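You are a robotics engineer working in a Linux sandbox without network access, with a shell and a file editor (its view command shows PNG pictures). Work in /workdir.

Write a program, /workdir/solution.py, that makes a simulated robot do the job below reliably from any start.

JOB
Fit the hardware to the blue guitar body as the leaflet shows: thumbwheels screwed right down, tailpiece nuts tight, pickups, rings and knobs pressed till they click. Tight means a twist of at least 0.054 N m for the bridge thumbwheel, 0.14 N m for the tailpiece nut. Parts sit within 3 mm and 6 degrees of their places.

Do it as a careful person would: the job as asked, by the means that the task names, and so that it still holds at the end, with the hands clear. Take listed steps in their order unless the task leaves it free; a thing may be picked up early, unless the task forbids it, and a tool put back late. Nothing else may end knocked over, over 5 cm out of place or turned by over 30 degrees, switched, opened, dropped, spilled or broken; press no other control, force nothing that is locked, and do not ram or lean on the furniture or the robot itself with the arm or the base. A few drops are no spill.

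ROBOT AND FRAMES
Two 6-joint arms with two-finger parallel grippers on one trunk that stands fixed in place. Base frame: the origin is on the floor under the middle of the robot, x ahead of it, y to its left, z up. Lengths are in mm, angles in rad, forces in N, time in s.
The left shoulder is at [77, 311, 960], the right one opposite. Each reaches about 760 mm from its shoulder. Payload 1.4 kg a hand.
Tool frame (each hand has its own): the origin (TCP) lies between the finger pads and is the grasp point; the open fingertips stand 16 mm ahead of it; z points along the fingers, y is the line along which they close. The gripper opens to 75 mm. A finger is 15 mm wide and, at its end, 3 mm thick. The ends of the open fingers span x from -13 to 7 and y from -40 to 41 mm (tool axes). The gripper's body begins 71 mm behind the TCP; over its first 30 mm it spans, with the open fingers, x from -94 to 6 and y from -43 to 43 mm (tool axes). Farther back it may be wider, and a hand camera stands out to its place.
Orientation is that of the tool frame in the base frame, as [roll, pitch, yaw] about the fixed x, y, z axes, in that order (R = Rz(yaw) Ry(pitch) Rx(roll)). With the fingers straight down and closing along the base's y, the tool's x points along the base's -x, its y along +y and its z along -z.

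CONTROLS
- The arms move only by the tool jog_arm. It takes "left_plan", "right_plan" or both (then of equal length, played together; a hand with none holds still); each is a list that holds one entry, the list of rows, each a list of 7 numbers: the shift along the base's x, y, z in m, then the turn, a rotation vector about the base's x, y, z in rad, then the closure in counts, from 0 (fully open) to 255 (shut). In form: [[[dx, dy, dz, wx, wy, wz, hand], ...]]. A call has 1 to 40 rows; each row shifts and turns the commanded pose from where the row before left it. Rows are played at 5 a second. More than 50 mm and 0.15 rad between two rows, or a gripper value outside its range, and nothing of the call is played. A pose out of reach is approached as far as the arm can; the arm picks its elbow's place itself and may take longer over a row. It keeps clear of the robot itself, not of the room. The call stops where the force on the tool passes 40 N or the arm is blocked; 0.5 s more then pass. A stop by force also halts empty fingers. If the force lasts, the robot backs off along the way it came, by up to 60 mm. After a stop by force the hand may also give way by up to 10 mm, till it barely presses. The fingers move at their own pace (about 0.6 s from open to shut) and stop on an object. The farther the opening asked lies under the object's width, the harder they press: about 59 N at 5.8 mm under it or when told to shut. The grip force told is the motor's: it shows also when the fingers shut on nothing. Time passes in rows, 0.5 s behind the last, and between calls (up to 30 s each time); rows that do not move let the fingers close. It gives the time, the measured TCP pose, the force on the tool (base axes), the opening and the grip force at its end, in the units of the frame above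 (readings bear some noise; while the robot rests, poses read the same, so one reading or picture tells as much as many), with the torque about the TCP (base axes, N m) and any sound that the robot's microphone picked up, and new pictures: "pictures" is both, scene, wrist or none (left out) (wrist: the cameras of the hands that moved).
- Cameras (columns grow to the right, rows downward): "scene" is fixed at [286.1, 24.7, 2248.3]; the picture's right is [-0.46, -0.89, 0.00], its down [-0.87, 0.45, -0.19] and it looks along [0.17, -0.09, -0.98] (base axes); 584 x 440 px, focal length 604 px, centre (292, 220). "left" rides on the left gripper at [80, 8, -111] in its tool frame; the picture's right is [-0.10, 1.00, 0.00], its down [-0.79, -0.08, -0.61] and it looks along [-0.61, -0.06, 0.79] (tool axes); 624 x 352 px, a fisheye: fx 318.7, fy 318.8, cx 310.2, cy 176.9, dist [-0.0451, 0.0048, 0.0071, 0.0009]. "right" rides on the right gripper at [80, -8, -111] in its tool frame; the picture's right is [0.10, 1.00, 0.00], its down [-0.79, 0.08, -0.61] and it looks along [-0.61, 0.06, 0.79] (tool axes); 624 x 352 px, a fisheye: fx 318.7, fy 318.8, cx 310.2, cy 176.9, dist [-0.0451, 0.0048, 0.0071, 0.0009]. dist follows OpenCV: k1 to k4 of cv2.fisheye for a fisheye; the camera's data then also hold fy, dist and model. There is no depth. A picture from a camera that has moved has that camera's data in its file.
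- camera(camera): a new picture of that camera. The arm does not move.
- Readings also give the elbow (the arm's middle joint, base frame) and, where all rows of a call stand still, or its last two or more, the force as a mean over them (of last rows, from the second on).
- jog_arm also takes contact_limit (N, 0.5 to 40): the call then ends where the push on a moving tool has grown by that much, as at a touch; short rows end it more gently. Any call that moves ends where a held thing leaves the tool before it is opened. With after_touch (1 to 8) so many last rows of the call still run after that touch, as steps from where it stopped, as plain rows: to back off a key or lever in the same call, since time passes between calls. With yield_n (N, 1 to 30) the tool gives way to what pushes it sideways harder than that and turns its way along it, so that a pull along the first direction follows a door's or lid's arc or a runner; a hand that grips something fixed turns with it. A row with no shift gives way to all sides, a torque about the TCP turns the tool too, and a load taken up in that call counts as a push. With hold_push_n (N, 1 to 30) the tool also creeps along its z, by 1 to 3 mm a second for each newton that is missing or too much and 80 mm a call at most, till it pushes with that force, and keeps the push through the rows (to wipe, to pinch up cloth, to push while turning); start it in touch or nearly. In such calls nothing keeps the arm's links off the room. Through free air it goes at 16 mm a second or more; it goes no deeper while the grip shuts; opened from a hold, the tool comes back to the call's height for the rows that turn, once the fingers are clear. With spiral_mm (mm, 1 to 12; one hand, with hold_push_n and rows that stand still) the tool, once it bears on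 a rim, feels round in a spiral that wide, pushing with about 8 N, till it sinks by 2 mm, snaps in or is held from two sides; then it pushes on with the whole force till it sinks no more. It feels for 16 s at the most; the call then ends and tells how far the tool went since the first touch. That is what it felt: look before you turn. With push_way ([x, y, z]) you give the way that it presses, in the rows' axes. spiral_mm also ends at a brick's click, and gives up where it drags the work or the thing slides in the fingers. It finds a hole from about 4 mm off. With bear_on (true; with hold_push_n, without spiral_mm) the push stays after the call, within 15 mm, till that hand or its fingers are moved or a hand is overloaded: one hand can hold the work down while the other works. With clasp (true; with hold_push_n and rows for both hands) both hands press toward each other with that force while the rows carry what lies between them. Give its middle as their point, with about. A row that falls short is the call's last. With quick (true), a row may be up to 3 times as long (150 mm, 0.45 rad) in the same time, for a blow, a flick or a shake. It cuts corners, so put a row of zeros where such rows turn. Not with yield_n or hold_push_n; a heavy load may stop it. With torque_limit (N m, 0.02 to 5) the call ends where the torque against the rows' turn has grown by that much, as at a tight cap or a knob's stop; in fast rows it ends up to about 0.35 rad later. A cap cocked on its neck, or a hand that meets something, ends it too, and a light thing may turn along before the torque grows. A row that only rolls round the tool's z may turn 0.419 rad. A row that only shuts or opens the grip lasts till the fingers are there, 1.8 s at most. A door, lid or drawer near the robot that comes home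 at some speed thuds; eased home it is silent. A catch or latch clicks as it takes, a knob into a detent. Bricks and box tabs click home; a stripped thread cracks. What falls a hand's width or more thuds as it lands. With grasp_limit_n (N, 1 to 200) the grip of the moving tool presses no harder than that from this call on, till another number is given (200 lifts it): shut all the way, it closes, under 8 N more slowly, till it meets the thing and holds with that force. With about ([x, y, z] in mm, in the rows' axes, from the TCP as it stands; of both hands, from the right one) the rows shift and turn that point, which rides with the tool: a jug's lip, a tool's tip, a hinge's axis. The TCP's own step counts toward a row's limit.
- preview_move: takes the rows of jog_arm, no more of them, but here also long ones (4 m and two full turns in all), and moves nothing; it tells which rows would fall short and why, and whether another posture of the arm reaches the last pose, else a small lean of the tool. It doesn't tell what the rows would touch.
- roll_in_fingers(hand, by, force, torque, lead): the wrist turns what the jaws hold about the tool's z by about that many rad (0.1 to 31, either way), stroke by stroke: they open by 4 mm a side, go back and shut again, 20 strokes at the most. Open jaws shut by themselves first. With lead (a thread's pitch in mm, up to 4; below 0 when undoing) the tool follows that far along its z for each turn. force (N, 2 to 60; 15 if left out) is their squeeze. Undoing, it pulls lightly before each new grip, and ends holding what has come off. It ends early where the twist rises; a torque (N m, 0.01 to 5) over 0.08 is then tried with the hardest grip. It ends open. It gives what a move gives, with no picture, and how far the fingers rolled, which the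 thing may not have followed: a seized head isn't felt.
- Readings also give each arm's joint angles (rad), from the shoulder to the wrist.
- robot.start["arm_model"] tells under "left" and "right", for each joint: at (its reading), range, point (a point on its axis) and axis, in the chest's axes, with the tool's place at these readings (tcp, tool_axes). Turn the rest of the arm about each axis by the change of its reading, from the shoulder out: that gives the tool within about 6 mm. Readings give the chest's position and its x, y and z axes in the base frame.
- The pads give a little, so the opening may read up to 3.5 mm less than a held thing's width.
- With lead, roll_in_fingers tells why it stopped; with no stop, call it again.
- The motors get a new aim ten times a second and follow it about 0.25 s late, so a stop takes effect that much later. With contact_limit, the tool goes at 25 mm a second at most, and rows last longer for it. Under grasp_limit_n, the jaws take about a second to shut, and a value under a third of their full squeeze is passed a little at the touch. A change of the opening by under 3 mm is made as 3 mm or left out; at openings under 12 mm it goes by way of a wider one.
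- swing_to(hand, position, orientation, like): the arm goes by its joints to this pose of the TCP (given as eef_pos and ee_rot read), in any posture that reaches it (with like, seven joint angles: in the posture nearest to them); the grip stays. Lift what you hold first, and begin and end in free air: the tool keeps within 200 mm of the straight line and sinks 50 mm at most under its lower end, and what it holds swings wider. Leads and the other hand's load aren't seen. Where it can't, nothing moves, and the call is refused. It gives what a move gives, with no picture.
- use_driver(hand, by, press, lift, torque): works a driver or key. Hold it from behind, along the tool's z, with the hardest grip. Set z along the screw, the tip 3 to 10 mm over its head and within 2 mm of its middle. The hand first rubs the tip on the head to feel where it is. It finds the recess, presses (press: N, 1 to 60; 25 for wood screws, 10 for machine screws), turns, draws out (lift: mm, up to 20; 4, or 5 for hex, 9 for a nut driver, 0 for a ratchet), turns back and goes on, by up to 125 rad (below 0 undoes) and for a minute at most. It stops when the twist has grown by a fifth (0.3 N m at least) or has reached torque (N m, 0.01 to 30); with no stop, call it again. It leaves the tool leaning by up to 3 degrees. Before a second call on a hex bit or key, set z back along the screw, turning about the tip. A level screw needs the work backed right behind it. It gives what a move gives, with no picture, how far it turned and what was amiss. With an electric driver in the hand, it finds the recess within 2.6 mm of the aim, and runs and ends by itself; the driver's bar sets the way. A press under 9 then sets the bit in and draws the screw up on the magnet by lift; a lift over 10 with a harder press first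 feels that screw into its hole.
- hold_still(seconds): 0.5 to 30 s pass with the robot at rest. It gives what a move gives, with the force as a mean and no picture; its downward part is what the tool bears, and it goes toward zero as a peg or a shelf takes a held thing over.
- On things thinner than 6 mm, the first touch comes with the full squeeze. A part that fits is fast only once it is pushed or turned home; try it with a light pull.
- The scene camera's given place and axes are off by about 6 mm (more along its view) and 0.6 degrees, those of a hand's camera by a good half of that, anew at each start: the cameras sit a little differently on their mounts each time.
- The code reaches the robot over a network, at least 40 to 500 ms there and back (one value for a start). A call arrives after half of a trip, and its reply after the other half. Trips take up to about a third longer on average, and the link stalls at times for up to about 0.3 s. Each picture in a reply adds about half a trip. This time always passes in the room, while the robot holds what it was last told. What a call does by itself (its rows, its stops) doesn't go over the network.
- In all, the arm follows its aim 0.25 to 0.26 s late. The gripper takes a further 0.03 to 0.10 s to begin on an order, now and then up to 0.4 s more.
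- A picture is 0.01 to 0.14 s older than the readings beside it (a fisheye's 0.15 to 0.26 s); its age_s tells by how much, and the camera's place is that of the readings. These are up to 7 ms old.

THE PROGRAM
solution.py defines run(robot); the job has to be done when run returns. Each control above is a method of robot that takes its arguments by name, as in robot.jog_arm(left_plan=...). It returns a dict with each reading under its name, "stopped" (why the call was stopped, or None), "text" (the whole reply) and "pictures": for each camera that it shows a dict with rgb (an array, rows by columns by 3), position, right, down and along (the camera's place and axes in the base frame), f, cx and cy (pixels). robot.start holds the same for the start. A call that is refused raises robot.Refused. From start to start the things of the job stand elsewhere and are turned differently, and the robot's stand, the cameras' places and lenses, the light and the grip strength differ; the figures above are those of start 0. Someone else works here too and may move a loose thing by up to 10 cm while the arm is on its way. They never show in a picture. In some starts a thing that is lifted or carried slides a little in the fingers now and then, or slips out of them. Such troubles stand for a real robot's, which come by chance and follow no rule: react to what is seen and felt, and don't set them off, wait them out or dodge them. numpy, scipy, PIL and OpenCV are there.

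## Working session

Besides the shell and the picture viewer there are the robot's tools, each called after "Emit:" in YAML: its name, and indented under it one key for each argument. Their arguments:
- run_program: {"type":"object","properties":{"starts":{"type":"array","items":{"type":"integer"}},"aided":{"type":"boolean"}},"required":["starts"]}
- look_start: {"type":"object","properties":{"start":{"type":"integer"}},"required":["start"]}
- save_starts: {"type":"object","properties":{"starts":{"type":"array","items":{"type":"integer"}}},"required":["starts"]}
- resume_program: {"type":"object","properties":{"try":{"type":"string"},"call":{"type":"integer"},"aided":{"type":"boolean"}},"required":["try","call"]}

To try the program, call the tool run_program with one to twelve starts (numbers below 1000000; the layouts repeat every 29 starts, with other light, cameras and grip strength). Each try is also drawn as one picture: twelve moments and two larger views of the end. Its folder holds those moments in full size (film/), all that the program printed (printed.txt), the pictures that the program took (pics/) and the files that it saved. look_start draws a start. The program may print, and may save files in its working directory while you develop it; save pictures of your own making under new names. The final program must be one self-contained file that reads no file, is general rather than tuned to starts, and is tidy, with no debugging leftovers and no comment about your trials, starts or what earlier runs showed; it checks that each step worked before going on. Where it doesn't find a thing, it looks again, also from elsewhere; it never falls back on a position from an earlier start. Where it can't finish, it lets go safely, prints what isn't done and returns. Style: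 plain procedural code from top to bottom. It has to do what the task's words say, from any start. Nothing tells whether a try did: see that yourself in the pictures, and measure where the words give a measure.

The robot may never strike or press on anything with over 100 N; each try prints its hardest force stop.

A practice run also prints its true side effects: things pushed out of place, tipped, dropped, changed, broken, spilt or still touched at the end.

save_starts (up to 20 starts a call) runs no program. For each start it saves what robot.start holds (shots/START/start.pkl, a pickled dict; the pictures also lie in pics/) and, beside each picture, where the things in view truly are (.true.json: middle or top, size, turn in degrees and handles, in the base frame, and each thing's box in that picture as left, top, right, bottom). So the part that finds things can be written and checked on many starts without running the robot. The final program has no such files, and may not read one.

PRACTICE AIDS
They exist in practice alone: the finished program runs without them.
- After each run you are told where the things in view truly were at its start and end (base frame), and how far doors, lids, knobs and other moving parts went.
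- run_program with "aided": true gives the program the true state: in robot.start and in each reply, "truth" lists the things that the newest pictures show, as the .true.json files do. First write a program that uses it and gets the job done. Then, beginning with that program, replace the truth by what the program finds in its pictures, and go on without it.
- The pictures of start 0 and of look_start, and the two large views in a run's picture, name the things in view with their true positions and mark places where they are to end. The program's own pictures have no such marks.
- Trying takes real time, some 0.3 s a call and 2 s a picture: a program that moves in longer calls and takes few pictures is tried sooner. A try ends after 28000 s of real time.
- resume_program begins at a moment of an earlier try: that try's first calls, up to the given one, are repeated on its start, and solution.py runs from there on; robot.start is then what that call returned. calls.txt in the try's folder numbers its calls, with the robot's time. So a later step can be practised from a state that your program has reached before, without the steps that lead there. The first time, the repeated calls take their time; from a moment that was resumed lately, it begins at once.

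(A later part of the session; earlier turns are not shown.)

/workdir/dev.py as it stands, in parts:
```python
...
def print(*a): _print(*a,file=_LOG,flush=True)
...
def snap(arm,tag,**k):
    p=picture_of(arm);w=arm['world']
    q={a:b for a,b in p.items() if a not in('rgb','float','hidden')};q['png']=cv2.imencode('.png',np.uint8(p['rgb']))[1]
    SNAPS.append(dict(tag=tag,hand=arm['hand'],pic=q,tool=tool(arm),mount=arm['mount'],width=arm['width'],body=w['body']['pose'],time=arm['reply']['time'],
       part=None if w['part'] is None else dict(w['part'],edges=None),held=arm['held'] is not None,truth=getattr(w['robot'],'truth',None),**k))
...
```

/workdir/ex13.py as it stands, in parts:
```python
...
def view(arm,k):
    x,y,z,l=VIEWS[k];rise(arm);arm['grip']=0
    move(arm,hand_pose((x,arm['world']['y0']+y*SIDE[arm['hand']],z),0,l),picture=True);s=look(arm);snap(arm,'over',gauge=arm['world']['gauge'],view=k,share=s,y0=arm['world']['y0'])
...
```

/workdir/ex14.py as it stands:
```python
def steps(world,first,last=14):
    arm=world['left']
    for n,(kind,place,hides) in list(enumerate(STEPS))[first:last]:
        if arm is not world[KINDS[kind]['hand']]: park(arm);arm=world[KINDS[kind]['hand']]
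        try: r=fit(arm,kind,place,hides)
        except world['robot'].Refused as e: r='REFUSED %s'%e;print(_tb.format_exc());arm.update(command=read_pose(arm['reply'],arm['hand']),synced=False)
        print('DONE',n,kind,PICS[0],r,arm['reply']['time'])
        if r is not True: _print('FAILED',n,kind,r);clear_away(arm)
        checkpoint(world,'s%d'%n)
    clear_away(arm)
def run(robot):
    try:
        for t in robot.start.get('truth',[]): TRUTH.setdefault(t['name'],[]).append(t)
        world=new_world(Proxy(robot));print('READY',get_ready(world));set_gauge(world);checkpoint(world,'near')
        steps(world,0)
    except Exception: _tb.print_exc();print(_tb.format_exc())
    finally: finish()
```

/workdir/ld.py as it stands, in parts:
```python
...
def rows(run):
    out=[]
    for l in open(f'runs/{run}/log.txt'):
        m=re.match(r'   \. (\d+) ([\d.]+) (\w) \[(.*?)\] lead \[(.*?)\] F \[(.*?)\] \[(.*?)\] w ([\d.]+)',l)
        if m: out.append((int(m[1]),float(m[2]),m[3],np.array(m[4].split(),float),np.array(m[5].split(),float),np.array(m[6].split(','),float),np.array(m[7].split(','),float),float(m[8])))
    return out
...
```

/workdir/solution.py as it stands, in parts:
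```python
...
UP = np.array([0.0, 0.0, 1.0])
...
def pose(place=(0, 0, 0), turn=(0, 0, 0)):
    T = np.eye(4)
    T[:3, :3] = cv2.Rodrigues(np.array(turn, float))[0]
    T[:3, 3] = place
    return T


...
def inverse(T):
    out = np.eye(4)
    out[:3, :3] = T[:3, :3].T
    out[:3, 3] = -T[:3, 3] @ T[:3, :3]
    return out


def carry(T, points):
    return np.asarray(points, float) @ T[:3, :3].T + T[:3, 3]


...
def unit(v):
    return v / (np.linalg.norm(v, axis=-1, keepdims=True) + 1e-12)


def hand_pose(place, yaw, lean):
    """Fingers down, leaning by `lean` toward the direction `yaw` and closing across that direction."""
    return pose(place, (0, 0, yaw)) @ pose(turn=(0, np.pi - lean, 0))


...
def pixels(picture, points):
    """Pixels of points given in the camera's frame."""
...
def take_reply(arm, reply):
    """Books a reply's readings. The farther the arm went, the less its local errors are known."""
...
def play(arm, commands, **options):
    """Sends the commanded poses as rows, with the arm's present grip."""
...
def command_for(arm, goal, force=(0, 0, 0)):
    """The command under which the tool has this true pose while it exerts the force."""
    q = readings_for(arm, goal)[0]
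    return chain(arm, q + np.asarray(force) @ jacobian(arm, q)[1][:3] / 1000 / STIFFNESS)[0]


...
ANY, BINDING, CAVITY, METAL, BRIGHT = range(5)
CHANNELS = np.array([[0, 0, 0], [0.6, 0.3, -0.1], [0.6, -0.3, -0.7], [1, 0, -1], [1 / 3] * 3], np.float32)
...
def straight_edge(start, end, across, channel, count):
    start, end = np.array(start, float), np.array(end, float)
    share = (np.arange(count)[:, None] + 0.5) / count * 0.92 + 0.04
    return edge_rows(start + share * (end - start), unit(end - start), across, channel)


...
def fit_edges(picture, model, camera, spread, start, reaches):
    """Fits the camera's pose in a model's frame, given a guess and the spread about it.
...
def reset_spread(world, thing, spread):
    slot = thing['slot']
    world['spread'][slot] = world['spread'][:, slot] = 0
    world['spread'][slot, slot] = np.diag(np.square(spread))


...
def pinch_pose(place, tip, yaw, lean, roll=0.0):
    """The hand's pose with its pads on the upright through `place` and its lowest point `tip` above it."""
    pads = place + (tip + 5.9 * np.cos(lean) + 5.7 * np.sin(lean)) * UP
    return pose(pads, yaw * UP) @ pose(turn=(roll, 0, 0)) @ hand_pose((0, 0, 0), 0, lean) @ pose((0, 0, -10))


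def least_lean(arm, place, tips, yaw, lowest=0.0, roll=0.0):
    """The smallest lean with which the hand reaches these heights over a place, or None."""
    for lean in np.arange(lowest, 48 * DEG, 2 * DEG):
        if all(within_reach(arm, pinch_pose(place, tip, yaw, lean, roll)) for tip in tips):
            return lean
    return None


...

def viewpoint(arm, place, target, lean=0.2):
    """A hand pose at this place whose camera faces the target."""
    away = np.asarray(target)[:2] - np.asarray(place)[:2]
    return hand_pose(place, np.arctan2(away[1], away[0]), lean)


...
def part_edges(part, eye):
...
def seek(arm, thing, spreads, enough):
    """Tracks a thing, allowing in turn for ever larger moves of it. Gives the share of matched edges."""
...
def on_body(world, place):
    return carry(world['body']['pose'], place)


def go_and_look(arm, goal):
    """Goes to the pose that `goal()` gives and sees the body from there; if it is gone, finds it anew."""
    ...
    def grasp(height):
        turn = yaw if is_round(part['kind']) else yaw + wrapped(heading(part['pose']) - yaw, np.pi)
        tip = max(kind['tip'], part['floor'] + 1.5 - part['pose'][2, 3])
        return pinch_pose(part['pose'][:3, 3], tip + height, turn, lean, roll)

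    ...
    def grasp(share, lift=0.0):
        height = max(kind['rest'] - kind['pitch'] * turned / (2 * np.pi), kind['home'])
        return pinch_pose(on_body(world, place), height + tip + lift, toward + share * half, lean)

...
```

```bash
cd /workdir && sed -n 880,1339p solution.py
```

```text
# ---------------------------------------------------------------- finding the parts

# Where a hand looks from: ahead of the robot, and to its own side of where the body lay.
TRAY_VIEWS = [(350, 345), (500, 345), (350, 450), (490, 450)]
OTHER_VIEWS = [(510, 395), (420, 300), (300, 400), (420, 540), (570, 330), (560, 470), (450, 220), (300, 230)]
BODY_VIEWS = [(400, 120), (260, 100), (400, 0), (260, 0), (400, -100)]
AROUND = np.arange(-180, 180, 15) * DEG


def looks_dark(picture, camera, kind):
    """Whether a part's top is black rather than metal. The camera's pose is given in the part's frame."""
    ring = rim_edge(kind['top'] * UP, 0.27 * kind['width'], np.arange(12) * np.pi / 6, ANY)[:, :3]
    red, _, blue = np.median(sample(picture['rgb'], pixels(picture, carry(inverse(camera), ring))), 0)
    return red < 0.7 * np.percentile(picture['rgb'][picture['hidden'] == 0, 0], 80) and blue > 0.38 * red


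def sight_parts(picture, camera, hand, area, floor):
    """The parts that stand on a floor in this area, as (score, kind, pose). Each place goes to its best match."""
    matches = []
    for name, kind in KINDS.items():
        if kind['hand'] != hand:
            continue
        part = dict(kind=name)
        rows = part_edges(part, np.array([1, 0, 1000]))
        rows = rows[(rows[:, 2] > rows[:, 2].max() - 2) & (rows[:, 5] == 0)]
        top, foot = rows[:, 2].mean(), max(floor, kind.get('peg', 0))
        scale, period = (1.0, 0) if is_round(name) else (1.3, np.pi)
        spread = np.diag(np.square([1.5, 1.5, 1.5, 0.002, 0.002, 0.01 * period + 1e-4]))
        for score, T in match_shape(picture, camera, rows, foot + top, area, scale, period, 8):
            eye = inverse(shifted(T, -top * UP)) @ camera
            d, _, matched, seen = fit_edges(picture, lambda at: part_edges(part, at), eye, spread, np.zeros(6), (3, 2.5, 2.5))
            eye, whole = twist(d) @ eye, len(part_edges(part, eye[:3, 3]))
            if kind.get('dark') in (None, looks_dark(picture, eye, kind)):
                matches.append((matched / max(seen, 0.9 * whole) + 0.4 * score, name, camera @ inverse(eye)))
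    winners = []
    for match in sorted(matches, key=lambda match: -match[0]):
        if not any(overlap(match, winner) for winner in winners):
            winners.append(match)
    return winners


def overlap(match, other):
    widths = KINDS[match[1]]['width'] + KINDS[other[1]]['width']
    off = np.abs(inverse(other[2]) @ match[2])[:2, 3]
    return np.hypot(*off) < 0.45 * widths if is_round(other[1]) else (off < (55, 0.45 * widths)).all()


def felt_around(picture, camera, foot, radii):
    """Which spots on circles about a part show a tray's green or red felt, and which are in sight at all."""
    out = np.c_[np.cos(AROUND), np.sin(AROUND), 0 * AROUND]
    uv = pixels(picture, carry(inverse(camera), foot + np.multiply.outer(radii, out)))
    red, green, _ = np.moveaxis(sample(picture['rgb'], uv) + 1.0, -1, 0)
    seen = in_view(picture, uv) & (out[:, :2] @ unit((foot - camera[:3, 3])[:2]) < 0.7)
    return seen & ((green / red - red / 850 > 0.73) | (green / red + red / 850 < 0.7)), seen


def crowding(part, yaw):
    """How much a tray beside the part is in the fingers' way at this yaw of the hand, from 0 to 1."""
    in_way = np.sin(AROUND - yaw) ** 2 + 0.4 * np.maximum(np.cos(AROUND - yaw), 0)
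    return part['beside'] @ in_way / (part['beside'].sum() + 1)


def over_body(world, point):
    x, y, _ = carry(inverse(world['body']['pose']), point)
    return cv2.pointPolygonTest(np.float32(OUTLINE), (x, y), False) > 0


def loose_part(arm, kind, floor, sure):
    """A part of this kind that the hand's picture shows loose on the table's level or on the body, or None."""
    world, picture, camera = arm['world'], picture_of(arm), tool(arm) @ arm['mount']
    eye, area = camera[:3, 3], tool(arm)[:2, 3] + np.array([(-120, -200), (220, 200)])
    width, top = KINDS[kind]['width'], KINDS[kind]['top']
    for score, name, T in sight_parts(picture, camera, arm['hand'], area, floor):
        ray = (T[:3, 3] + top * UP - eye) / (T[2, 3] + top - eye[2])
        fitted = any(np.linalg.norm(on_body(world, place)[:2] - T[:2, 3]) < 12 for place in world['fitted'])
        if name != kind or score < sure or fitted:
            continue
        if over_body(world, eye + ray * (BODY_Z + top - eye[2])) != (floor == BODY_Z):
            continue
        felt, seen = felt_around(picture, camera, np.r_[T[:2, 3], floor], width / 2 + np.arange(4, 23, 3))
        if floor == TRAY_Z and felt[:3].sum() < 0.33 * seen[:3].sum():
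            floor = TABLE_Z
        foot = KINDS[kind].get('peg', floor) if floor == TRAY_Z else floor
        part = new_part(world, kind, pose(eye + ray * (foot + top - eye[2]) - top * UP, heading(T) * UP))
        part.update(floor=floor, beside=felt.mean(0) * (floor == TABLE_Z))
        reset_spread(world, part, (4, 4, 3.5 if foot > floor else 1.2, 0.002, 0.002, 1e-4 if is_round(kind) else 0.03))
        return part
    return None


def find_part(arm, kind, first, sure):
    """Looks for a loose part over the tray, beginning with one of the views, then around it and on the body."""
    world, first = arm['world'], first % len(TRAY_VIEWS)
    for view in TRAY_VIEWS[first:] + TRAY_VIEWS[:first] + OTHER_VIEWS + BODY_VIEWS:
        place = (view[0], world['middle'] + SIDE[arm['hand']] * view[1], 860)
        poses = [T for T in (hand_pose(place, 0, lean) for lean in np.arange(0.1, 0.7, 0.05)) if within_reach(arm, T)]
        if not poses:
            continue
        rise(arm)
        arm['grip'] = closure(75)
        move(arm, poses[0])
        look(arm)
        part = loose_part(arm, kind, TRAY_Z, sure) or view in BODY_VIEWS and loose_part(arm, kind, BODY_Z, sure)
        if part:
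            return part
    return None


# ---------------------------------------------------------------- taking a part

def see_part(arm, slip=0.2):
    """Tracks the part in work, which may have slid. Gives its share of matched edges."""
    free = np.array([1, 0.05, 1, 0.002, 0.04, 0.002]) if arm['held'] else np.array([1, 1, 0, 0, 0, 0.01])
    share = seek(arm, arm['world']['part'], [(free * slip, 4), (free * (slip + 3), 16)], 0.42)
    return share


def holds(arm):
    return arm['held'] is not None and abs(arm['width'] + 0.8 - KINDS[arm['held']['kind']]['width']) < 2.2


def placing_yaw(arm, kind, place):
    toward = azimuth(arm, on_body(arm['world'], place))
    return toward if is_round(kind) else toward + wrapped(heading(arm['world']['body']['pose']) - toward, np.pi)


def grasps_for(arm, part, place):
    """The hand's yaw, lean and roll that serve both to take the part and to fit it, the best first."""
    kind, foot = KINDS[part['kind']], part['pose'][:3, 3]
    heights = np.array([kind['rest'], kind['mouth'] + 25]) + kind['tip']
    lowest = least_lean(arm, on_body(arm['world'], place), heights, placing_yaw(arm, part['kind'], place))
    toward, grasps = azimuth(arm, foot), []
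    yaws = np.arange(-90, 91, 30) * DEG if is_round(part['kind']) else heading(part['pose']) + np.array([0, np.pi])
    for yaw in wrapped(yaws) if lowest is not None else []:
        for roll in np.arange(0, 25, 5) * DEG * np.sign(toward - yaw):
            lean = least_lean(arm, foot, (kind['tip'], kind['tip'] + 45), yaw, lowest, roll)
            if lean is not None:
                cost = lean + 4 * abs(roll) + 0.2 * abs(yaw - toward) + 1.5 * crowding(part, yaw)
                grasps.append((cost, yaw, lean, roll))
                break
    return [grasp[1:] for grasp in sorted(grasps)]


def take(arm, part, yaw, lean, roll):
    """Picks the part up and tells whether it is in the hand. The pads centre it, but undo only some of a roll."""
    world, kind = arm['world'], KINDS[part['kind']]

    def grasp(height):
        turn = yaw if is_round(part['kind']) else yaw + wrapped(heading(part['pose']) - yaw, np.pi)
        tip = max(kind['tip'], part['floor'] + 1.5 - part['pose'][2, 3])
        return pinch_pose(part['pose'][:3, 3], tip + height, turn, lean, roll)

    arm['grip'] = closure(kind['width'] + 24)
    for height in (45, kind['top'] - kind['tip'] + 10):
        move(arm, grasp(height))
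        look(arm)
        if not see_part(arm):
            return False
    arm['grip'] = closure(kind['width'] + 12)
    settle(arm, grasp(height - 3), (2, 1.2, 3))
    if settle(arm, grasp(0), (1.5, 1.2, 1.2))[2] < -2.5:
        return False
    look(arm)
    see_part(arm)
    set_jaws(arm, 0, grasp_limit_n=45)
    T = inverse(tool(arm)) @ part['pose']
    up = unit(T[:3, 2] * (1, 0.6, 1))
    along = unit(np.cross((0, 1, 0), up))
    T[:3, :3], T[1, 3] = np.c_[along, np.cross(up, along), up], -up[1] * (kind['tip'] + 5)
    part['pose'], part['taken'], arm['held'] = T, tool(arm), part
    reset_spread(world, part, np.array((0.8, 0.2, 0.5, 0.004, 0.01, 0.004)) + abs(roll) * np.array((0, 6, 0, 0.25, 0, 0.1)))
    if not holds(arm):
        return False
    see_part(arm)
    move(arm, shifted(tool(arm), 25 * UP), stride=8)
    rise(arm)
    return holds(arm)


def let_go(arm):
    """Eases the arm, opens the fingers a little and draws them up."""
    move(arm, tool(arm))
    set_jaws(arm, max(arm['width'] + 11, 20))
    arm['held'] = arm['world']['part'] = None
    move(arm, shifted(tool(arm), 35 * UP))


def put_back(arm):
    """Sets the held part down where it was taken; one from a peg goes on a bare spot of the body instead."""
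    part, taken = arm['held'], arm['held']['taken']
    if 'peg' in KINDS[part['kind']]:
        taken = shifted(taken, on_body(arm['world'], BARE_SPOT) - carry(taken, part['pose'][:3, 3]))
    rise(arm)
    move(arm, shifted(taken, (tool(arm)[2, 3] - taken[2, 3]) * UP), shifted(taken, 12 * UP))
    settle(arm, taken, (1.5, 1.5, 1))
    let_go(arm)


# ---------------------------------------------------------------- fitting a part

def aim(arm, seat, offset):
    """The tool's pose that holds the part at this offset from a pose on the body."""
    return arm['world']['body']['pose'] @ seat @ pose(offset) @ inverse(arm['held']['pose'])


def off_seat(arm, seat):
    return untwist(inverse(arm['world']['body']['pose'] @ seat) @ tool(arm) @ arm['held']['pose'])


def thread_on(arm, place):
    """Sets the held part over its pins or into its hole by touching down, and feeling about if it stays on top."""
    world, kind, hitches = arm['world'], KINDS[arm['held']['kind']], arm['hitches']
    mouth, deep = kind['mouth'], max(kind['mouth'] - 6, (kind['mouth'] + kind['rest']) / 2 + 0.7)
    yaw = placing_yaw(arm, arm['held']['kind'], place)
    seat = pose(place, (yaw - heading(world['body']['pose'])) * UP)
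    forward = np.array([np.cos(yaw), np.sin(yaw), 0])

    def all_well():
        tipped = np.cross(arm['held']['pose'][:3, 2], arm['held']['taken'][2, :3])[1]
        return holds(arm) and abs(tipped) < 15 * DEG and arm['hitches'] == hitches

    if not all_well() or not go_and_look(arm, lambda: aim(arm, seat, (0, 0, max(mouth + 22, 32)))):
        return False
    see_part(arm, 1)
    ahead = 0.0
    for attempt, sideways in enumerate((0, 0, 0.8, -0.8, 0, 1.5, -1.5, 0.4, -0.4, 2.2, -2.2, 0)):
        if all_well():
            glide(arm, aim(arm, seat, (0, sideways, mouth + 7)))
            look(arm)
            see_part(arm)
        if not all_well():
            return False
        settle(arm, aim(arm, seat, (ahead, sideways, mouth + 4.5)), (1.0, 0.6, 2.0))
        down = (mouth - 3 - off_seat(arm, seat)[2]) * UP
        touch, bear = loaded(arm, down, 0 * UP), loaded(arm, down, -4 * UP)
        play(arm, line(arm['command'], touch, 3) + line(touch, bear, 4))
        landed = off_seat(arm, seat)
        if landed[2] > deep:
            ahead = np.clip(ahead - 0.7 * landed[0], -4, 4)
            stops = [shifted(bear, -np.sign(landed[0]) * along * forward) for along in (0, 8, -6, 0)]
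            play(arm, [command for start, end in zip(stops, stops[1:]) for command in line(start, end, 1.5)])
        look(arm)
        see_part(arm, 0.5)
        if off_seat(arm, seat)[2] < deep and np.hypot(*off_seat(arm, seat)[:2]) < 4 and holds(arm):
            for _ in range(2):
                if off_seat(arm, seat)[2] > kind['rest'] + 2:
                    play(arm, line(arm['command'], command_for(arm, aim(arm, seat, kind['rest'] * UP), -4 * UP), 4))
            return True
        play(arm, line(arm['command'], command_for(arm, tool(arm)), 8))
    return False


def sits_at(arm, kind, place, height):
    """Whether the part is seen level at this place and height. None if no view, from any side, shows it."""
    world, yaw, verdict = arm['world'], placing_yaw(arm, kind, place), None
    seat = pose(place + height * UP)
    for turn in (None, 0, 0.5, -0.5):
        if turn is not None:
            tip = KINDS[kind]['top'] + 25
            lean = least_lean(arm, on_body(world, seat[:3, 3]), [tip], yaw + turn)
            arm['grip'] = closure(75)
            if lean is None or not go_and_look(arm, lambda: pinch_pose(on_body(world, seat[:3, 3]), tip, yaw + turn, lean)):
                continue
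        look(arm)
        part = new_part(world, kind, world['body']['pose'] @ seat)
        reset_spread(world, part, (0.6, 0.6, 1.5, 0.005, 0.02, 0.01))
        share = track(arm, part, 8, 0.55)
        off = untwist(inverse(world['body']['pose'] @ seat) @ part['pose'])
        world['part'] = None
        if share and np.hypot(*off[:2]) < 2.5 and -2 < off[2] < 3.5 and np.hypot(*off[3:5]) < 3 * DEG:
            return True
        verdict = False if share else verdict
    return verdict


def stroke_plan(arm, pin, tip):
    """The lean and the half sweep of the longest stroke that the hand can make about an upright pin."""
    toward = azimuth(arm, pin)
    for half in np.arange(1.8, 0.2, -0.15):
        leans = [least_lean(arm, pin, (tip, tip + 15), toward + side * half) for side in (1, -1)]
        if None not in leans and max(leans) <= (1.85 - half) * 0.5:
            if all(within_reach(arm, pinch_pose(pin, tip, toward + share * half, max(leans))) for share in (-1, 0, 1)):
                return toward, max(leans), half
    return None


def screw_down(arm, kind, place):
    """Turns the part clockwise, stroke by stroke, till two grips in a row have met more than the twist asked.

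    The hand springs back at such a stop and takes the part with it, so it then turns on till the pads slip.
    """
    world, kind = arm['world'], KINDS[kind]
    tip, opening = max(kind['tip'] - 1, -0.5), kind['width'] + 12
    plan = stroke_plan(arm, on_body(world, place), kind['rest'] + tip)
    if plan is None:
        return False
    toward, lean, half = plan
    turned, firm, arm['grip'] = 0.0, 0, closure(opening)

    def grasp(share, lift=0.0):
        height = max(kind['rest'] - kind['pitch'] * turned / (2 * np.pi), kind['home'])
        return pinch_pose(on_body(world, place), height + tip + lift, toward + share * half, lean)

    def sweep(start, end):
        return [command_for(arm, grasp(share)) for share in np.linspace(start, end, int(abs(end - start) * half / 0.135) + 2)[1:]]

    if not go_and_look(arm, lambda: grasp(1, 28)):
        return False
    while turned < 2 * np.pi * (kind['rest'] - kind['home']) / kind['pitch'] + 16:
        settle(arm, grasp(1), (1.8, 1.8, 1.3), 4)
        set_jaws(arm, 0, grasp_limit_n=kind['squeeze'])
        if abs(arm['width'] + 0.8 - kind['width']) > 2.2:
            return False
        reply = play(arm, sweep(1, -1), torque_limit=max(0.15, kind['twist'] + 0.01))
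        share = wrapped(heading(tool(arm)) + np.pi - toward) / half
        turned += max((1 - share) * half, 0.3)
        firm = firm + 1 if 'torque' in (reply['stopped'] or '') else 0
        if firm:
            start, share = share, max(min(share, 1) - 0.6 / half, -1)
            play(arm, sweep(start, share))
        set_jaws(arm, opening)
        if firm == 2:
            return True
        play(arm, [command_for(arm, grasp(share))] + sweep(share, 1))
    return False


def bear_down(arm, gap):
    """Crosses a gap downward and presses harder and harder, till a click or as hard as the soft joints allow."""
    world, clicks = arm['world'], arm['world']['clicks']
    most = min(30, 0.178 / np.abs(jacobian(arm, arm['q'])[1][2] / 1000 / STIFFNESS).max())
    commands = [loaded(arm, -gap * UP, -share * most * UP) for share in (0, 0.4, 0.6, 0.8, 1)]
    play(arm, line(arm['command'], commands[0], 3))
    for command in commands[1:]:
        reply = play(arm, line(arm['command'], command, 6) + [command])
        if world['clicks'] > clicks or reply['stopped'] or push_on(arm) < 5:
            break
    if not reply['stopped'] and push_on(arm) > 5:
        play(arm, line(arm['command'], commands[0], 12))
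    arm['synced'] = False


def press_on(arm, kind, place):
    """Presses on the part's middle with the fingertips; for a ring they straddle the pickup."""
    world, spot = arm['world'], place + (KINDS[kind]['rest'] + KINDS[kind]['top']) * UP
    yaw = placing_yaw(arm, kind, place)
    lean = least_lean(arm, on_body(world, spot), (0, 20), yaw, 14 * DEG)

    def touch(height):
        return hand_pose(on_body(world, spot + height * UP), yaw, lean) @ pose((-5.3, 0, -16))

    arm['grip'] = closure(KINDS[kind]['straddle'])
    if lean is not None and go_and_look(arm, lambda: touch(22)):
        gap = 6 - settle(arm, touch(4), (1.5, 0.8, 2))[2]
        bear_down(arm, gap)
        arm['grip'] = closure(50)
        move(arm, shifted(tool(arm), 40 * UP))


# ---------------------------------------------------------------- the job

# The leaflet's steps: the part, its place on the body, and the pins or cavity that it hides.
STEPS = [('tailpiece', STUDS.mean(0), STUDS), ('thumbwheel', POSTS[0], []), ('thumbwheel', POSTS[1], []),
         ('bridge', POSTS.mean(0), POSTS), ('nut', STUDS[0], []), ('nut', STUDS[1], []),
         ('black pickup', BRIDGE_CAVITY, [BRIDGE_CAVITY]), ('silver pickup', NECK_CAVITY, [NECK_CAVITY]),
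         ('ring', BRIDGE_CAVITY, []), ('ring', NECK_CAVITY, []),
         ('black knob', POTS[0], [POTS[0]]), ('black knob', POTS[1], [POTS[1]]),
         ('gold knob', POTS[2], [POTS[2]]), ('gold knob', POTS[3], [POTS[3]])]
PULL = np.array([-185.0, 0, 0])


def get_ready(world):
    """Finds the body, learns both arms' errors, and draws the body to where upright fingers reach it."""
    left, right, body = world['left'], world['right'], world['body']
    park(right)
    park(left)
    for arm in (left, right):
        if not calibrate_camera(arm) or body['pose'] is None and not find_body(arm):
            return False
        if not (learn_arm(arm) or find_body(arm) and learn_arm(arm)):
            return False
        park(arm)
    world['middle'], goal = body['pose'][1, 3], body['pose'][:3, 3] + PULL
    for _ in range(6):
        way = (goal - body['pose'][:3, 3]) * (1, 1, 0)
        if way[0] > -25:
            return True
        pull_body(left, way / np.ceil(np.linalg.norm(way) / 85))
    return False


def set_on(arm, kind, place, hides):
    """Fetches a part and sets it loosely on its seat. One that doesn't go on is put back and taken anew."""
    body, sure = arm['world']['body'], KINDS[kind].get('sure', 0.85)
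    for attempt in range(8):
        part = find_part(arm, kind, attempt, sure) or find_part(arm, kind, attempt, sure - 0.12)
        if part is None:
            return False
        grasps = grasps_for(arm, part, place)
        if not grasps or not take(arm, part, *grasps[attempt // 2 % len(grasps)]):
            let_go(arm)
            continue
        on = thread_on(arm, place)
        if not on and holds(arm):
            put_back(arm)
            continue
        let_go(arm)
        if on or sits_at(arm, kind, place, KINDS[kind]['rest']):
            body['covered'] += list(hides)
            return True
    return False


def fit(arm, kind, place, hides):
    """Does one step of the leaflet and tells whether it is seen, felt or heard to be done."""
    world, clicks = arm['world'], arm['world']['clicks']
    if not set_on(arm, kind, place, hides):
        return False
    for _ in range(3):
        fast = True
        if 'twist' in KINDS[kind]:
            fast = screw_down(arm, kind, place)
            let_go(arm)
        elif 'straddle' in KINDS[kind] and world['clicks'] == clicks:
            press_on(arm, kind, place)
            fast = world['clicks'] > clicks
        if fast and sits_at(arm, kind, place, KINDS[kind]['home']) is not False:
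            world['fitted'].append(place)
            return True
        rise(arm)
    return False


def clear_away(arm):
    if holds(arm):
        put_back(arm)
    elif tool(arm)[2, 3] < 855:
        let_go(arm)
    park(arm)


def run(robot):
    world, todo = new_world(robot), list(STEPS)
    arm = world['left']
    try:
        going = get_ready(world)
        while going and todo:
            kind, place, hides = todo[0]
            if arm['hand'] != KINDS[kind]['hand']:
                park(arm)
                arm = world[KINDS[kind]['hand']]
            going = fit(arm, kind, place, hides)
            if going:
                todo.pop(0)
    except robot.Refused as refusal:
        print('The robot refused a move:', refusal)
        arm.update(command=read_pose(arm['reply'], arm['hand']), synced=False)
    clear_away(arm)
    print('Not done: ' + ', '.join(kind for kind, _, _ in todo) if todo else 'All parts are fitted.')
```

```bash
cd /workdir && grep -n "refusal\|for attempt, sideways\|share = seek\|return share$" src/*.py; grep -n "# dbg" src/h_fit.py | cut -c1-220; grep -n -B3 -A3 "share = seek" src/*.py | cut -c1-200; python3 -m pyflakes solution.py 2>&1 | head; awk 'length>125 {print NR": "length}' solution.py
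```

```text
src/b_arm.py:145:    except robot.Refused as refusal:
src/b_arm.py:146:        print('swing refused', refusal)  # dbg
src/c_see.py:272:    return share
src/f_work.py:13:            return share
src/h_fit.py:8:    share = seek(arm, arm['world']['part'], [(free * slip, 4), (free * (slip + 3), 16)], 0.42)
src/h_fit.py:10:    return share
src/h_fit.py:124:    for attempt, sideways in enumerate((0, 0, 0.8, -0.8, 0, 1.5, -1.5, 0.4, -0.4, 2.2, -2.2, 0)):
src/i_job.py:104:    except robot.Refused as refusal:
src/i_job.py:105:        print('The robot refused a move:', refusal)
9:    snap(arm, 'part %.2f' % share)  # dbg
54:        print('   Z', part['pose'][:3, 3], part['floor'], tr(arm, part['kind']))  # dbg
58:        print('BLOCKED')  # dbg
64:    print('grip', arm['width'], u6(untwist(T))[:3])  # dbg
130:            print('NOT WELL', holds(arm), arm['hitches'] - hitches)  # dbg
133:        print('before', u6(off_seat(arm, seat)))  # dbg
137:        print('touch', u6(off_seat(arm, seat)))  # dbg
145:        print('peck', u6(off_seat(arm, seat)), u6(untwist(arm['held']['pose'])), tr(arm))  # dbg
147:            print('ON', attempt)  # dbg
151:            print('down', u6(off_seat(arm, seat)))  # dbg
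173:        print('SEATED', kind, turn, round(share, 2), u6(off), tr(arm, kind))  # dbg
174:        snap(arm, 'seated %.2f' % share)  # dbg
204:    print('PLAN', lean / DEG, half)  # dbg
220:            print('NO GRIP', arm['width'])  # dbg
225:        print('STROKE', arm['width'], 'turned %.2f' % (turned / 6.283), reply['left_moment'], reply['left_contact_force'], reply['time'])  # dbg
228:            print('BACK', (1 - share) * half / DEG, tr(arm, again=True))  # dbg
231:            print('TIGHT', arm['reply']['left_moment'], tr(arm, again=True))  # dbg
247:        print('PUSH', round(most), push_on(arm), tool(arm)[:3, 3], world['clicks'])  # dbg
src/h_fit.py-5-def see_part(arm, slip=0.2):
src/h_fit.py-6-    """Tracks the part in work, which may have slid. Gives its share of matched edges."""
src/h_fit.py-7-    free = np.array([1, 0.05, 1, 0.002, 0.04, 0.002]) if arm['held'] else np.array([1, 1, 0, 0, 0, 0.01])
src/h_fit.py:8:    share = seek(arm, arm['world']['part'], [(free * slip, 4), (free * (slip + 3), 16)], 0.42)
src/h_fit.py-9-    snap(arm, 'part %.2f' % share)  # dbg
src/h_fit.py-10-    return share
src/h_fit.py-11-
python3.13: No module named pyflakes
252: 131
416: 129
558: 131
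576: 128
756: 127
811: 127
911: 126
1185: 130
```

```bash
cd /workdir && cat ed.py && cat build.py && awk 'length>120 {print NR": "$0}' solution.py
```

```text
def sub(f,*pairs):
    s=open('/workdir/src/'+f).read()
    for a,b in zip(pairs[::2],pairs[1::2]):
        assert s.count(a)==1,(f,a,s.count(a));s=s.replace(a,b)
    open('/workdir/src/'+f,'w').write(s)
def between(f,a,b,new):
    s=open('/workdir/src/'+f).read();i=s.index(a);j=s.index(b,i) if b else len(s)
    open('/workdir/src/'+f,'w').write(s[:i]+new+s[j:])
import sys,pickle,numpy as np,textwrap,base64,zlib,os
def core(parts=None):
    parts=parts or sorted(f for f in os.listdir('/workdir/src') if f.endswith('.py'))
    s=''.join(open('/workdir/src/'+f).read() for f in parts)
    if 'OUTLINE_POINTS' in s:
        M=pickle.load(open('/workdir/ba3.pkl','rb'))[0]
        t=textwrap.fill(' '.join('(%.1f,~%.1f),'%tuple(p) for p in M['out']*0.997)[:-1],112,subsequent_indent='    ').replace('~',' ')
        s=s.replace('OUTLINE_POINTS',t)
    return s
if __name__=='__main__':
    s=core();open('/workdir/lib.py','w').write(s)
    if len(sys.argv)>1:
        if sys.argv[1]!='final':
            s+='\n'+open('/workdir/dev.py').read()
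            if len(sys.argv)>2: s+='\nSAVED=%r\n'%base64.b64encode(zlib.compress(open(sys.argv[2],'rb').read()))
            s+='\n'+open(sys.argv[1]).read()
        else: s=''.join(l for l in s.splitlines(True) if not l.rstrip().endswith('# dbg'))
        open('/workdir/solution.py','w').write(s)
252:         take_reply(arm, robot.swing_to(hand=arm['hand'], position=command[:3, 3].tolist(), orientation=angles.tolist(), like=like))
376:         rows.append(straight_edge(foot + radius * out + low * UP, foot + radius * out + high * UP, -out, channel, count))
416:             rows.append(straight_edge(corners[k], corners[k + 1], (0, side if k < 2 else -side, 2 * (1 < k < 4)), BRIGHT, count))
435:     rise = np.where((channel == ANY)[:, None], np.linalg.norm(rise, axis=2), np.sum(rise * CHANNELS[channel][:, None], 2))
439:     offset = offsets[inner] + 0.5 * np.clip(0.5 * (before - after) / np.minimum(before - 2 * peak + after, -1e-3), -1, 1)
450:     slope = np.stack([np.sum((pixels(picture, points + 0.05 * axis) - uv) * normal, 1) / 0.05 for axis in view[:3, :3].T], 1)
558:         load = carry(arm['held']['pose'], part_edges(arm['held'], carry(inverse(arm['held']['pose']), arm['mount'][:3, 3]))[:, :3])
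576:     reaches = [r for r in (20, 14, 9, 6, 4) if r < min(2.5 * doubt + 4, thing['farthest'] if again == 2 else 7)] + [3, 2.5, 2.5]
667:     return [(best[peak], pose((*(corner + scale * np.array(peak)), height), best_yaw[peak] * UP)) for peak in peaks[:count]]
740:                        pitch=0.8, squeeze=40, peg=753, drums=[(10.25, 0.5, 6)], discs=[(0, 0, 6, 10.25), (0, 0, 6, 3.3)]),
756:                           dark=False, sure=0.74, boxes=[(33.9, 18.7, 26.5, 1.6)], discs=[(x, y, 27.5, 2.3) for x, y in POLES])}
811:     spreads = [(np.array([1, 1, 0, 0, 0, 0.006]) * mm, tries) for mm, tries in ((doubt, 4), (doubt + 3, 10), (doubt + 10, 25))]
870:     body['pose'] = pose(middle + shift, np.cross(stud - middle, shift)[2] / 205 ** 2 * UP) @ pose(-middle) @ body['pose']
872:     play(arm, [command_for(arm, hand_pose(stud + share * way, yaw + 0.2 * share, lean), unit(shift) * min(10, 30 * share))
911:             d, _, matched, seen = fit_edges(picture, lambda at: part_edges(part, at), eye, spread, np.zeros(6), (3, 2.5, 2.5))
1051:     reset_spread(world, part, np.array((0.8, 0.2, 0.5, 0.004, 0.01, 0.004)) + abs(roll) * np.array((0, 6, 0, 0.25, 0, 0.1)))
1142:             if lean is None or not go_and_look(arm, lambda: pinch_pose(on_body(world, seat[:3, 3]), tip, yaw + turn, lean)):
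1185:         return [command_for(arm, grasp(share)) for share in np.linspace(start, end, int(abs(end - start) * half / 0.135) + 2)[1:]]
```

```bash
cd /workdir && cp -r src src_old5 && cat > t_edit.py <<'EOF'
import os
def anysub(a,b):
    n=0
    for f in sorted(os.listdir('src')):
        if not f.endswith('.py'): continue
        s=open('src/'+f).read()
        if a in s:
            assert s.count(a)==1,(f,a)
            open('src/'+f,'w').write(s.replace(a,b)); n+=1
    assert n==1,(a,n)
anysub("""        take_reply(arm, robot.swing_to(hand=arm['hand'], position=command[:3, 3].tolist(), orientation=angles.tolist(), like=like))
""","""        take_reply(arm, robot.swing_to(hand=arm['hand'], position=command[:3, 3].tolist(),
                                       orientation=angles.tolist(), like=like))
""")
anysub("""    except robot.Refused as refusal:
        print('swing refused', refusal)  # dbg
""","""    except robot.Refused:
        print('swing refused')  # dbg
""")
anysub("""        rows.append(straight_edge(foot + radius * out + low * UP, foot + radius * out + high * UP, -out, channel, count))
""","""        flank = foot + radius * out
        rows.append(straight_edge(flank + low * UP, flank + high * UP, -out, channel, count))
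""")
anysub("""            rows.append(straight_edge(corners[k], corners[k + 1], (0, side if k < 2 else -side, 2 * (1 < k < 4)), BRIGHT, count))
""","""            across = (0, side if k < 2 else -side, 2 * (1 < k < 4))
            rows.append(straight_edge(corners[k], corners[k + 1], across, BRIGHT, count))
""")
anysub("""    rise = np.where((channel == ANY)[:, None], np.linalg.norm(rise, axis=2), np.sum(rise * CHANNELS[channel][:, None], 2))
""","""    rise = np.where((channel == ANY)[:, None], np.linalg.norm(rise, axis=2),
                    np.sum(rise * CHANNELS[channel][:, None], 2))
""")
anysub("""    offset = offsets[inner] + 0.5 * np.clip(0.5 * (before - after) / np.minimum(before - 2 * peak + after, -1e-3), -1, 1)
""","""    bend = np.minimum(before - 2 * peak + after, -1e-3)
    offset = offsets[inner] + 0.5 * np.clip(0.5 * (before - after) / bend, -1, 1)
""")
anysub("""    slope = np.stack([np.sum((pixels(picture, points + 0.05 * axis) - uv) * normal, 1) / 0.05 for axis in view[:3, :3].T], 1)
""","""    slope = np.stack([np.sum((pixels(picture, points + 0.05 * axis) - uv) * normal, 1) / 0.05
                      for axis in view[:3, :3].T], 1)
""")
anysub("""        load = carry(arm['held']['pose'], part_edges(arm['held'], carry(inverse(arm['held']['pose']), arm['mount'][:3, 3]))[:, :3])
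""","""        lens = carry(inverse(arm['held']['pose']), arm['mount'][:3, 3])
        load = carry(arm['held']['pose'], part_edges(arm['held'], lens)[:, :3])
""")
anysub("""    reaches = [r for r in (20, 14, 9, 6, 4) if r < min(2.5 * doubt + 4, thing['farthest'] if again == 2 else 7)] + [3, 2.5, 2.5]
""","""    farthest = min(2.5 * doubt + 4, thing['farthest'] if again == 2 else 7)
    reaches = [reach for reach in (20, 14, 9, 6, 4) if reach < farthest] + [3, 2.5, 2.5]
""")
anysub("""    return [(best[peak], pose((*(corner + scale * np.array(peak)), height), best_yaw[peak] * UP)) for peak in peaks[:count]]
""","""    return [(best[peak], pose((*(corner + scale * np.array(peak)), height), best_yaw[peak] * UP))
            for peak in peaks[:count]]
""")
anysub("""pitch=0.8, squeeze=40, peg=753, drums=[(10.25, 0.5, 6)], discs=""","""pitch=0.8, squeeze=40, peg=753, drums=[(10.25, 0.5, 6)],
                       discs=""")
anysub("""dark=False, sure=0.74, boxes=[(33.9, 18.7, 26.5, 1.6)], discs=""","""dark=False, sure=0.74, boxes=[(33.9, 18.7, 26.5, 1.6)],
                          discs=""")
anysub("""    spreads = [(np.array([1, 1, 0, 0, 0, 0.006]) * mm, tries) for mm, tries in ((doubt, 4), (doubt + 3, 10), (doubt + 10, 25))]
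""","""    free = np.array([1, 1, 0, 0, 0, 0.006])
    spreads = [(free * doubt, 4), (free * (doubt + 3), 10), (free * (doubt + 10), 25)]
""")
anysub("""    body['pose'] = pose(middle + shift, np.cross(stud - middle, shift)[2] / 205 ** 2 * UP) @ pose(-middle) @ body['pose']
""","""    turn = np.cross(stud - middle, shift)[2] / 205 ** 2
    body['pose'] = pose(middle + shift, turn * UP) @ pose(-middle) @ body['pose']
""")
anysub("""    play(arm, [command_for(arm, hand_pose(stud + share * way, yaw + 0.2 * share, lean), unit(shift) * min(10, 30 * share))
               for share in np.arange(1, 13) / 12])
""","""    play(arm, [command_for(arm, hand_pose(stud + share * way, yaw + 0.2 * share, lean),
                           unit(shift) * min(10, 30 * share)) for share in np.arange(1, 13) / 12])
""")
anysub("""            d, _, matched, seen = fit_edges(picture, lambda at: part_edges(part, at), eye, spread, np.zeros(6), (3, 2.5, 2.5))
""","""            d, _, matched, seen = fit_edges(picture, lambda at: part_edges(part, at), eye, spread, np.zeros(6),
                                            (3, 2.5, 2.5))
""")
anysub("""    reset_spread(world, part, np.array((0.8, 0.2, 0.5, 0.004, 0.01, 0.004)) + abs(roll) * np.array((0, 6, 0, 0.25, 0, 0.1)))
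""","""    skew = abs(roll) * np.array((0, 6, 0, 0.25, 0, 0.1))
    reset_spread(world, part, skew + (0.8, 0.2, 0.5, 0.004, 0.01, 0.004))
""")
anysub("""            if lean is None or not go_and_look(arm, lambda: pinch_pose(on_body(world, seat[:3, 3]), tip, yaw + turn, lean)):
""","""            if lean is None or not go_and_look(arm, lambda: pinch_pose(on_body(world, foot), tip, yaw + turn, lean)):
""")
anysub("""lean = least_lean(arm, on_body(world, seat[:3, 3]), [tip], yaw + turn)""","""lean = least_lean(arm, on_body(world, foot), [tip], yaw + turn)""")
anysub("""    seat = pose(place + height * UP)
    for turn in""","""    foot = place + height * UP
    seat = pose(foot)
    for turn in""")
anysub("""        return [command_for(arm, grasp(share)) for share in np.linspace(start, end, int(abs(end - start) * half / 0.135) + 2)[1:]]
""","""        count = int(abs(end - start) * half / 0.135) + 2
        return [command_for(arm, grasp(share)) for share in np.linspace(start, end, count)[1:]]
""")
anysub("""    share = seek(arm, arm['world']['part'], [(free * slip, 4), (free * (slip + 3), 16)], 0.42)
    snap(arm, 'part %.2f' % share)  # dbg
    return share
""","""    share = seek(arm, arm['world']['part'], [(free * slip, 4), (free * (slip + 3), 16)], 0.42)  # dbg
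    snap(arm, 'part %.2f' % share)  # dbg
    return share  # dbg
    return seek(arm, arm['world']['part'], [(free * slip, 4), (free * (slip + 3), 16)], 0.42)
""")
anysub("""    for attempt, sideways in enumerate((0, 0, 0.8, -0.8, 0, 1.5, -1.5, 0.4, -0.4, 2.2, -2.2, 0)):
""","""    attempt = -1  # dbg
    for sideways in (0, 0, 0.8, -0.8, 0, 1.5, -1.5, 0.4, -0.4, 2.2, -2.2, 0):
        attempt += 1  # dbg
""")
EOF
python3 t_edit.py && python3 build.py final && awk 'length>120 {print NR": "$0}' solution.py; cat > unused.py <<'EOF'
import ast,sys
t=ast.parse(open('solution.py').read())
for f in ast.walk(t):
    if isinstance(f,ast.FunctionDef):
        st={n.id for n in ast.walk(f) if isinstance(n,ast.Name) and isinstance(n.ctx,ast.Store)}|{a.arg for a in f.args.args}
        ld={n.id for n in ast.walk(f) if isinstance(n,ast.Name) and isinstance(n.ctx,ast.Load)}
        u=st-ld-{'_'}
        if u: print(f.name,u)
top={n.name for n in t.body if isinstance(n,ast.FunctionDef)}|{m.id for n in t.body if isinstance(n,ast.Assign) for m in ast.walk(n) if isinstance(m,ast.Name) and isinstance(m.ctx,ast.Store)}
ld={n.id for n in ast.walk(t) if isinstance(n,ast.Name) and isinstance(n.ctx,ast.Load)}
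print('top unused',top-ld)
import builtins
allst={n.id for n in ast.walk(t) if isinstance(n,ast.Name) and isinstance(n.ctx,ast.Store)}|{n.arg for n in ast.walk(t) if isinstance(n,ast.arg)}|{n.name for n in ast.walk(t) if isinstance(n,ast.FunctionDef)}
print('undefined',ld-allst-set(dir(builtins)))
EOF
python3 unused.py; python3 -c "import solution"; grep -n "print\|snap\|dbg" solution.py
```

```text
viewpoint {'arm'}
top unused {'run'}
undefined {'CubicSpline', 'cv2', 'refusal', 'np', 'Rotation'}
238:    world['clicks'] += any(sound in reply['text'].partition('heard:')[2] for sound in ('snap', 'click'))
1352:        print('The robot refused a move:', refusal)
1355:    print('Not done: ' + ', '.join(kind for kind, _, _ in todo) if todo else 'All parts are fitted.')
```

```bash
cd /workdir && grep -n "viewpoint(" src/*.py ex14.py dev.py && sed -i 's/viewpoint(arm, /viewpoint(/' src/*.py && python3 build.py final && python3 unused.py && grep -n "viewpoint(" solution.py && python3 -c "import solution" && cp solution.py final_v1.py
```

```text
src/d_body.py:69:def viewpoint(arm, place, target, lean=0.2):
src/d_body.py:104:        move(arm, viewpoint(arm, np.multiply(place, (1, side, 1)), target, 0.1))
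src/d_body.py:119:        view = viewpoint(arm, place, body['pose'][:3, 3], lean)
top unused {'run'}
undefined {'np', 'cv2', 'refusal', 'Rotation', 'CubicSpline'}
685:def viewpoint(place, target, lean=0.2):
719:        move(arm, viewpoint(np.multiply(place, (1, side, 1)), target, 0.1))
734:        view = viewpoint(place, body['pose'][:3, 3], lean)
```

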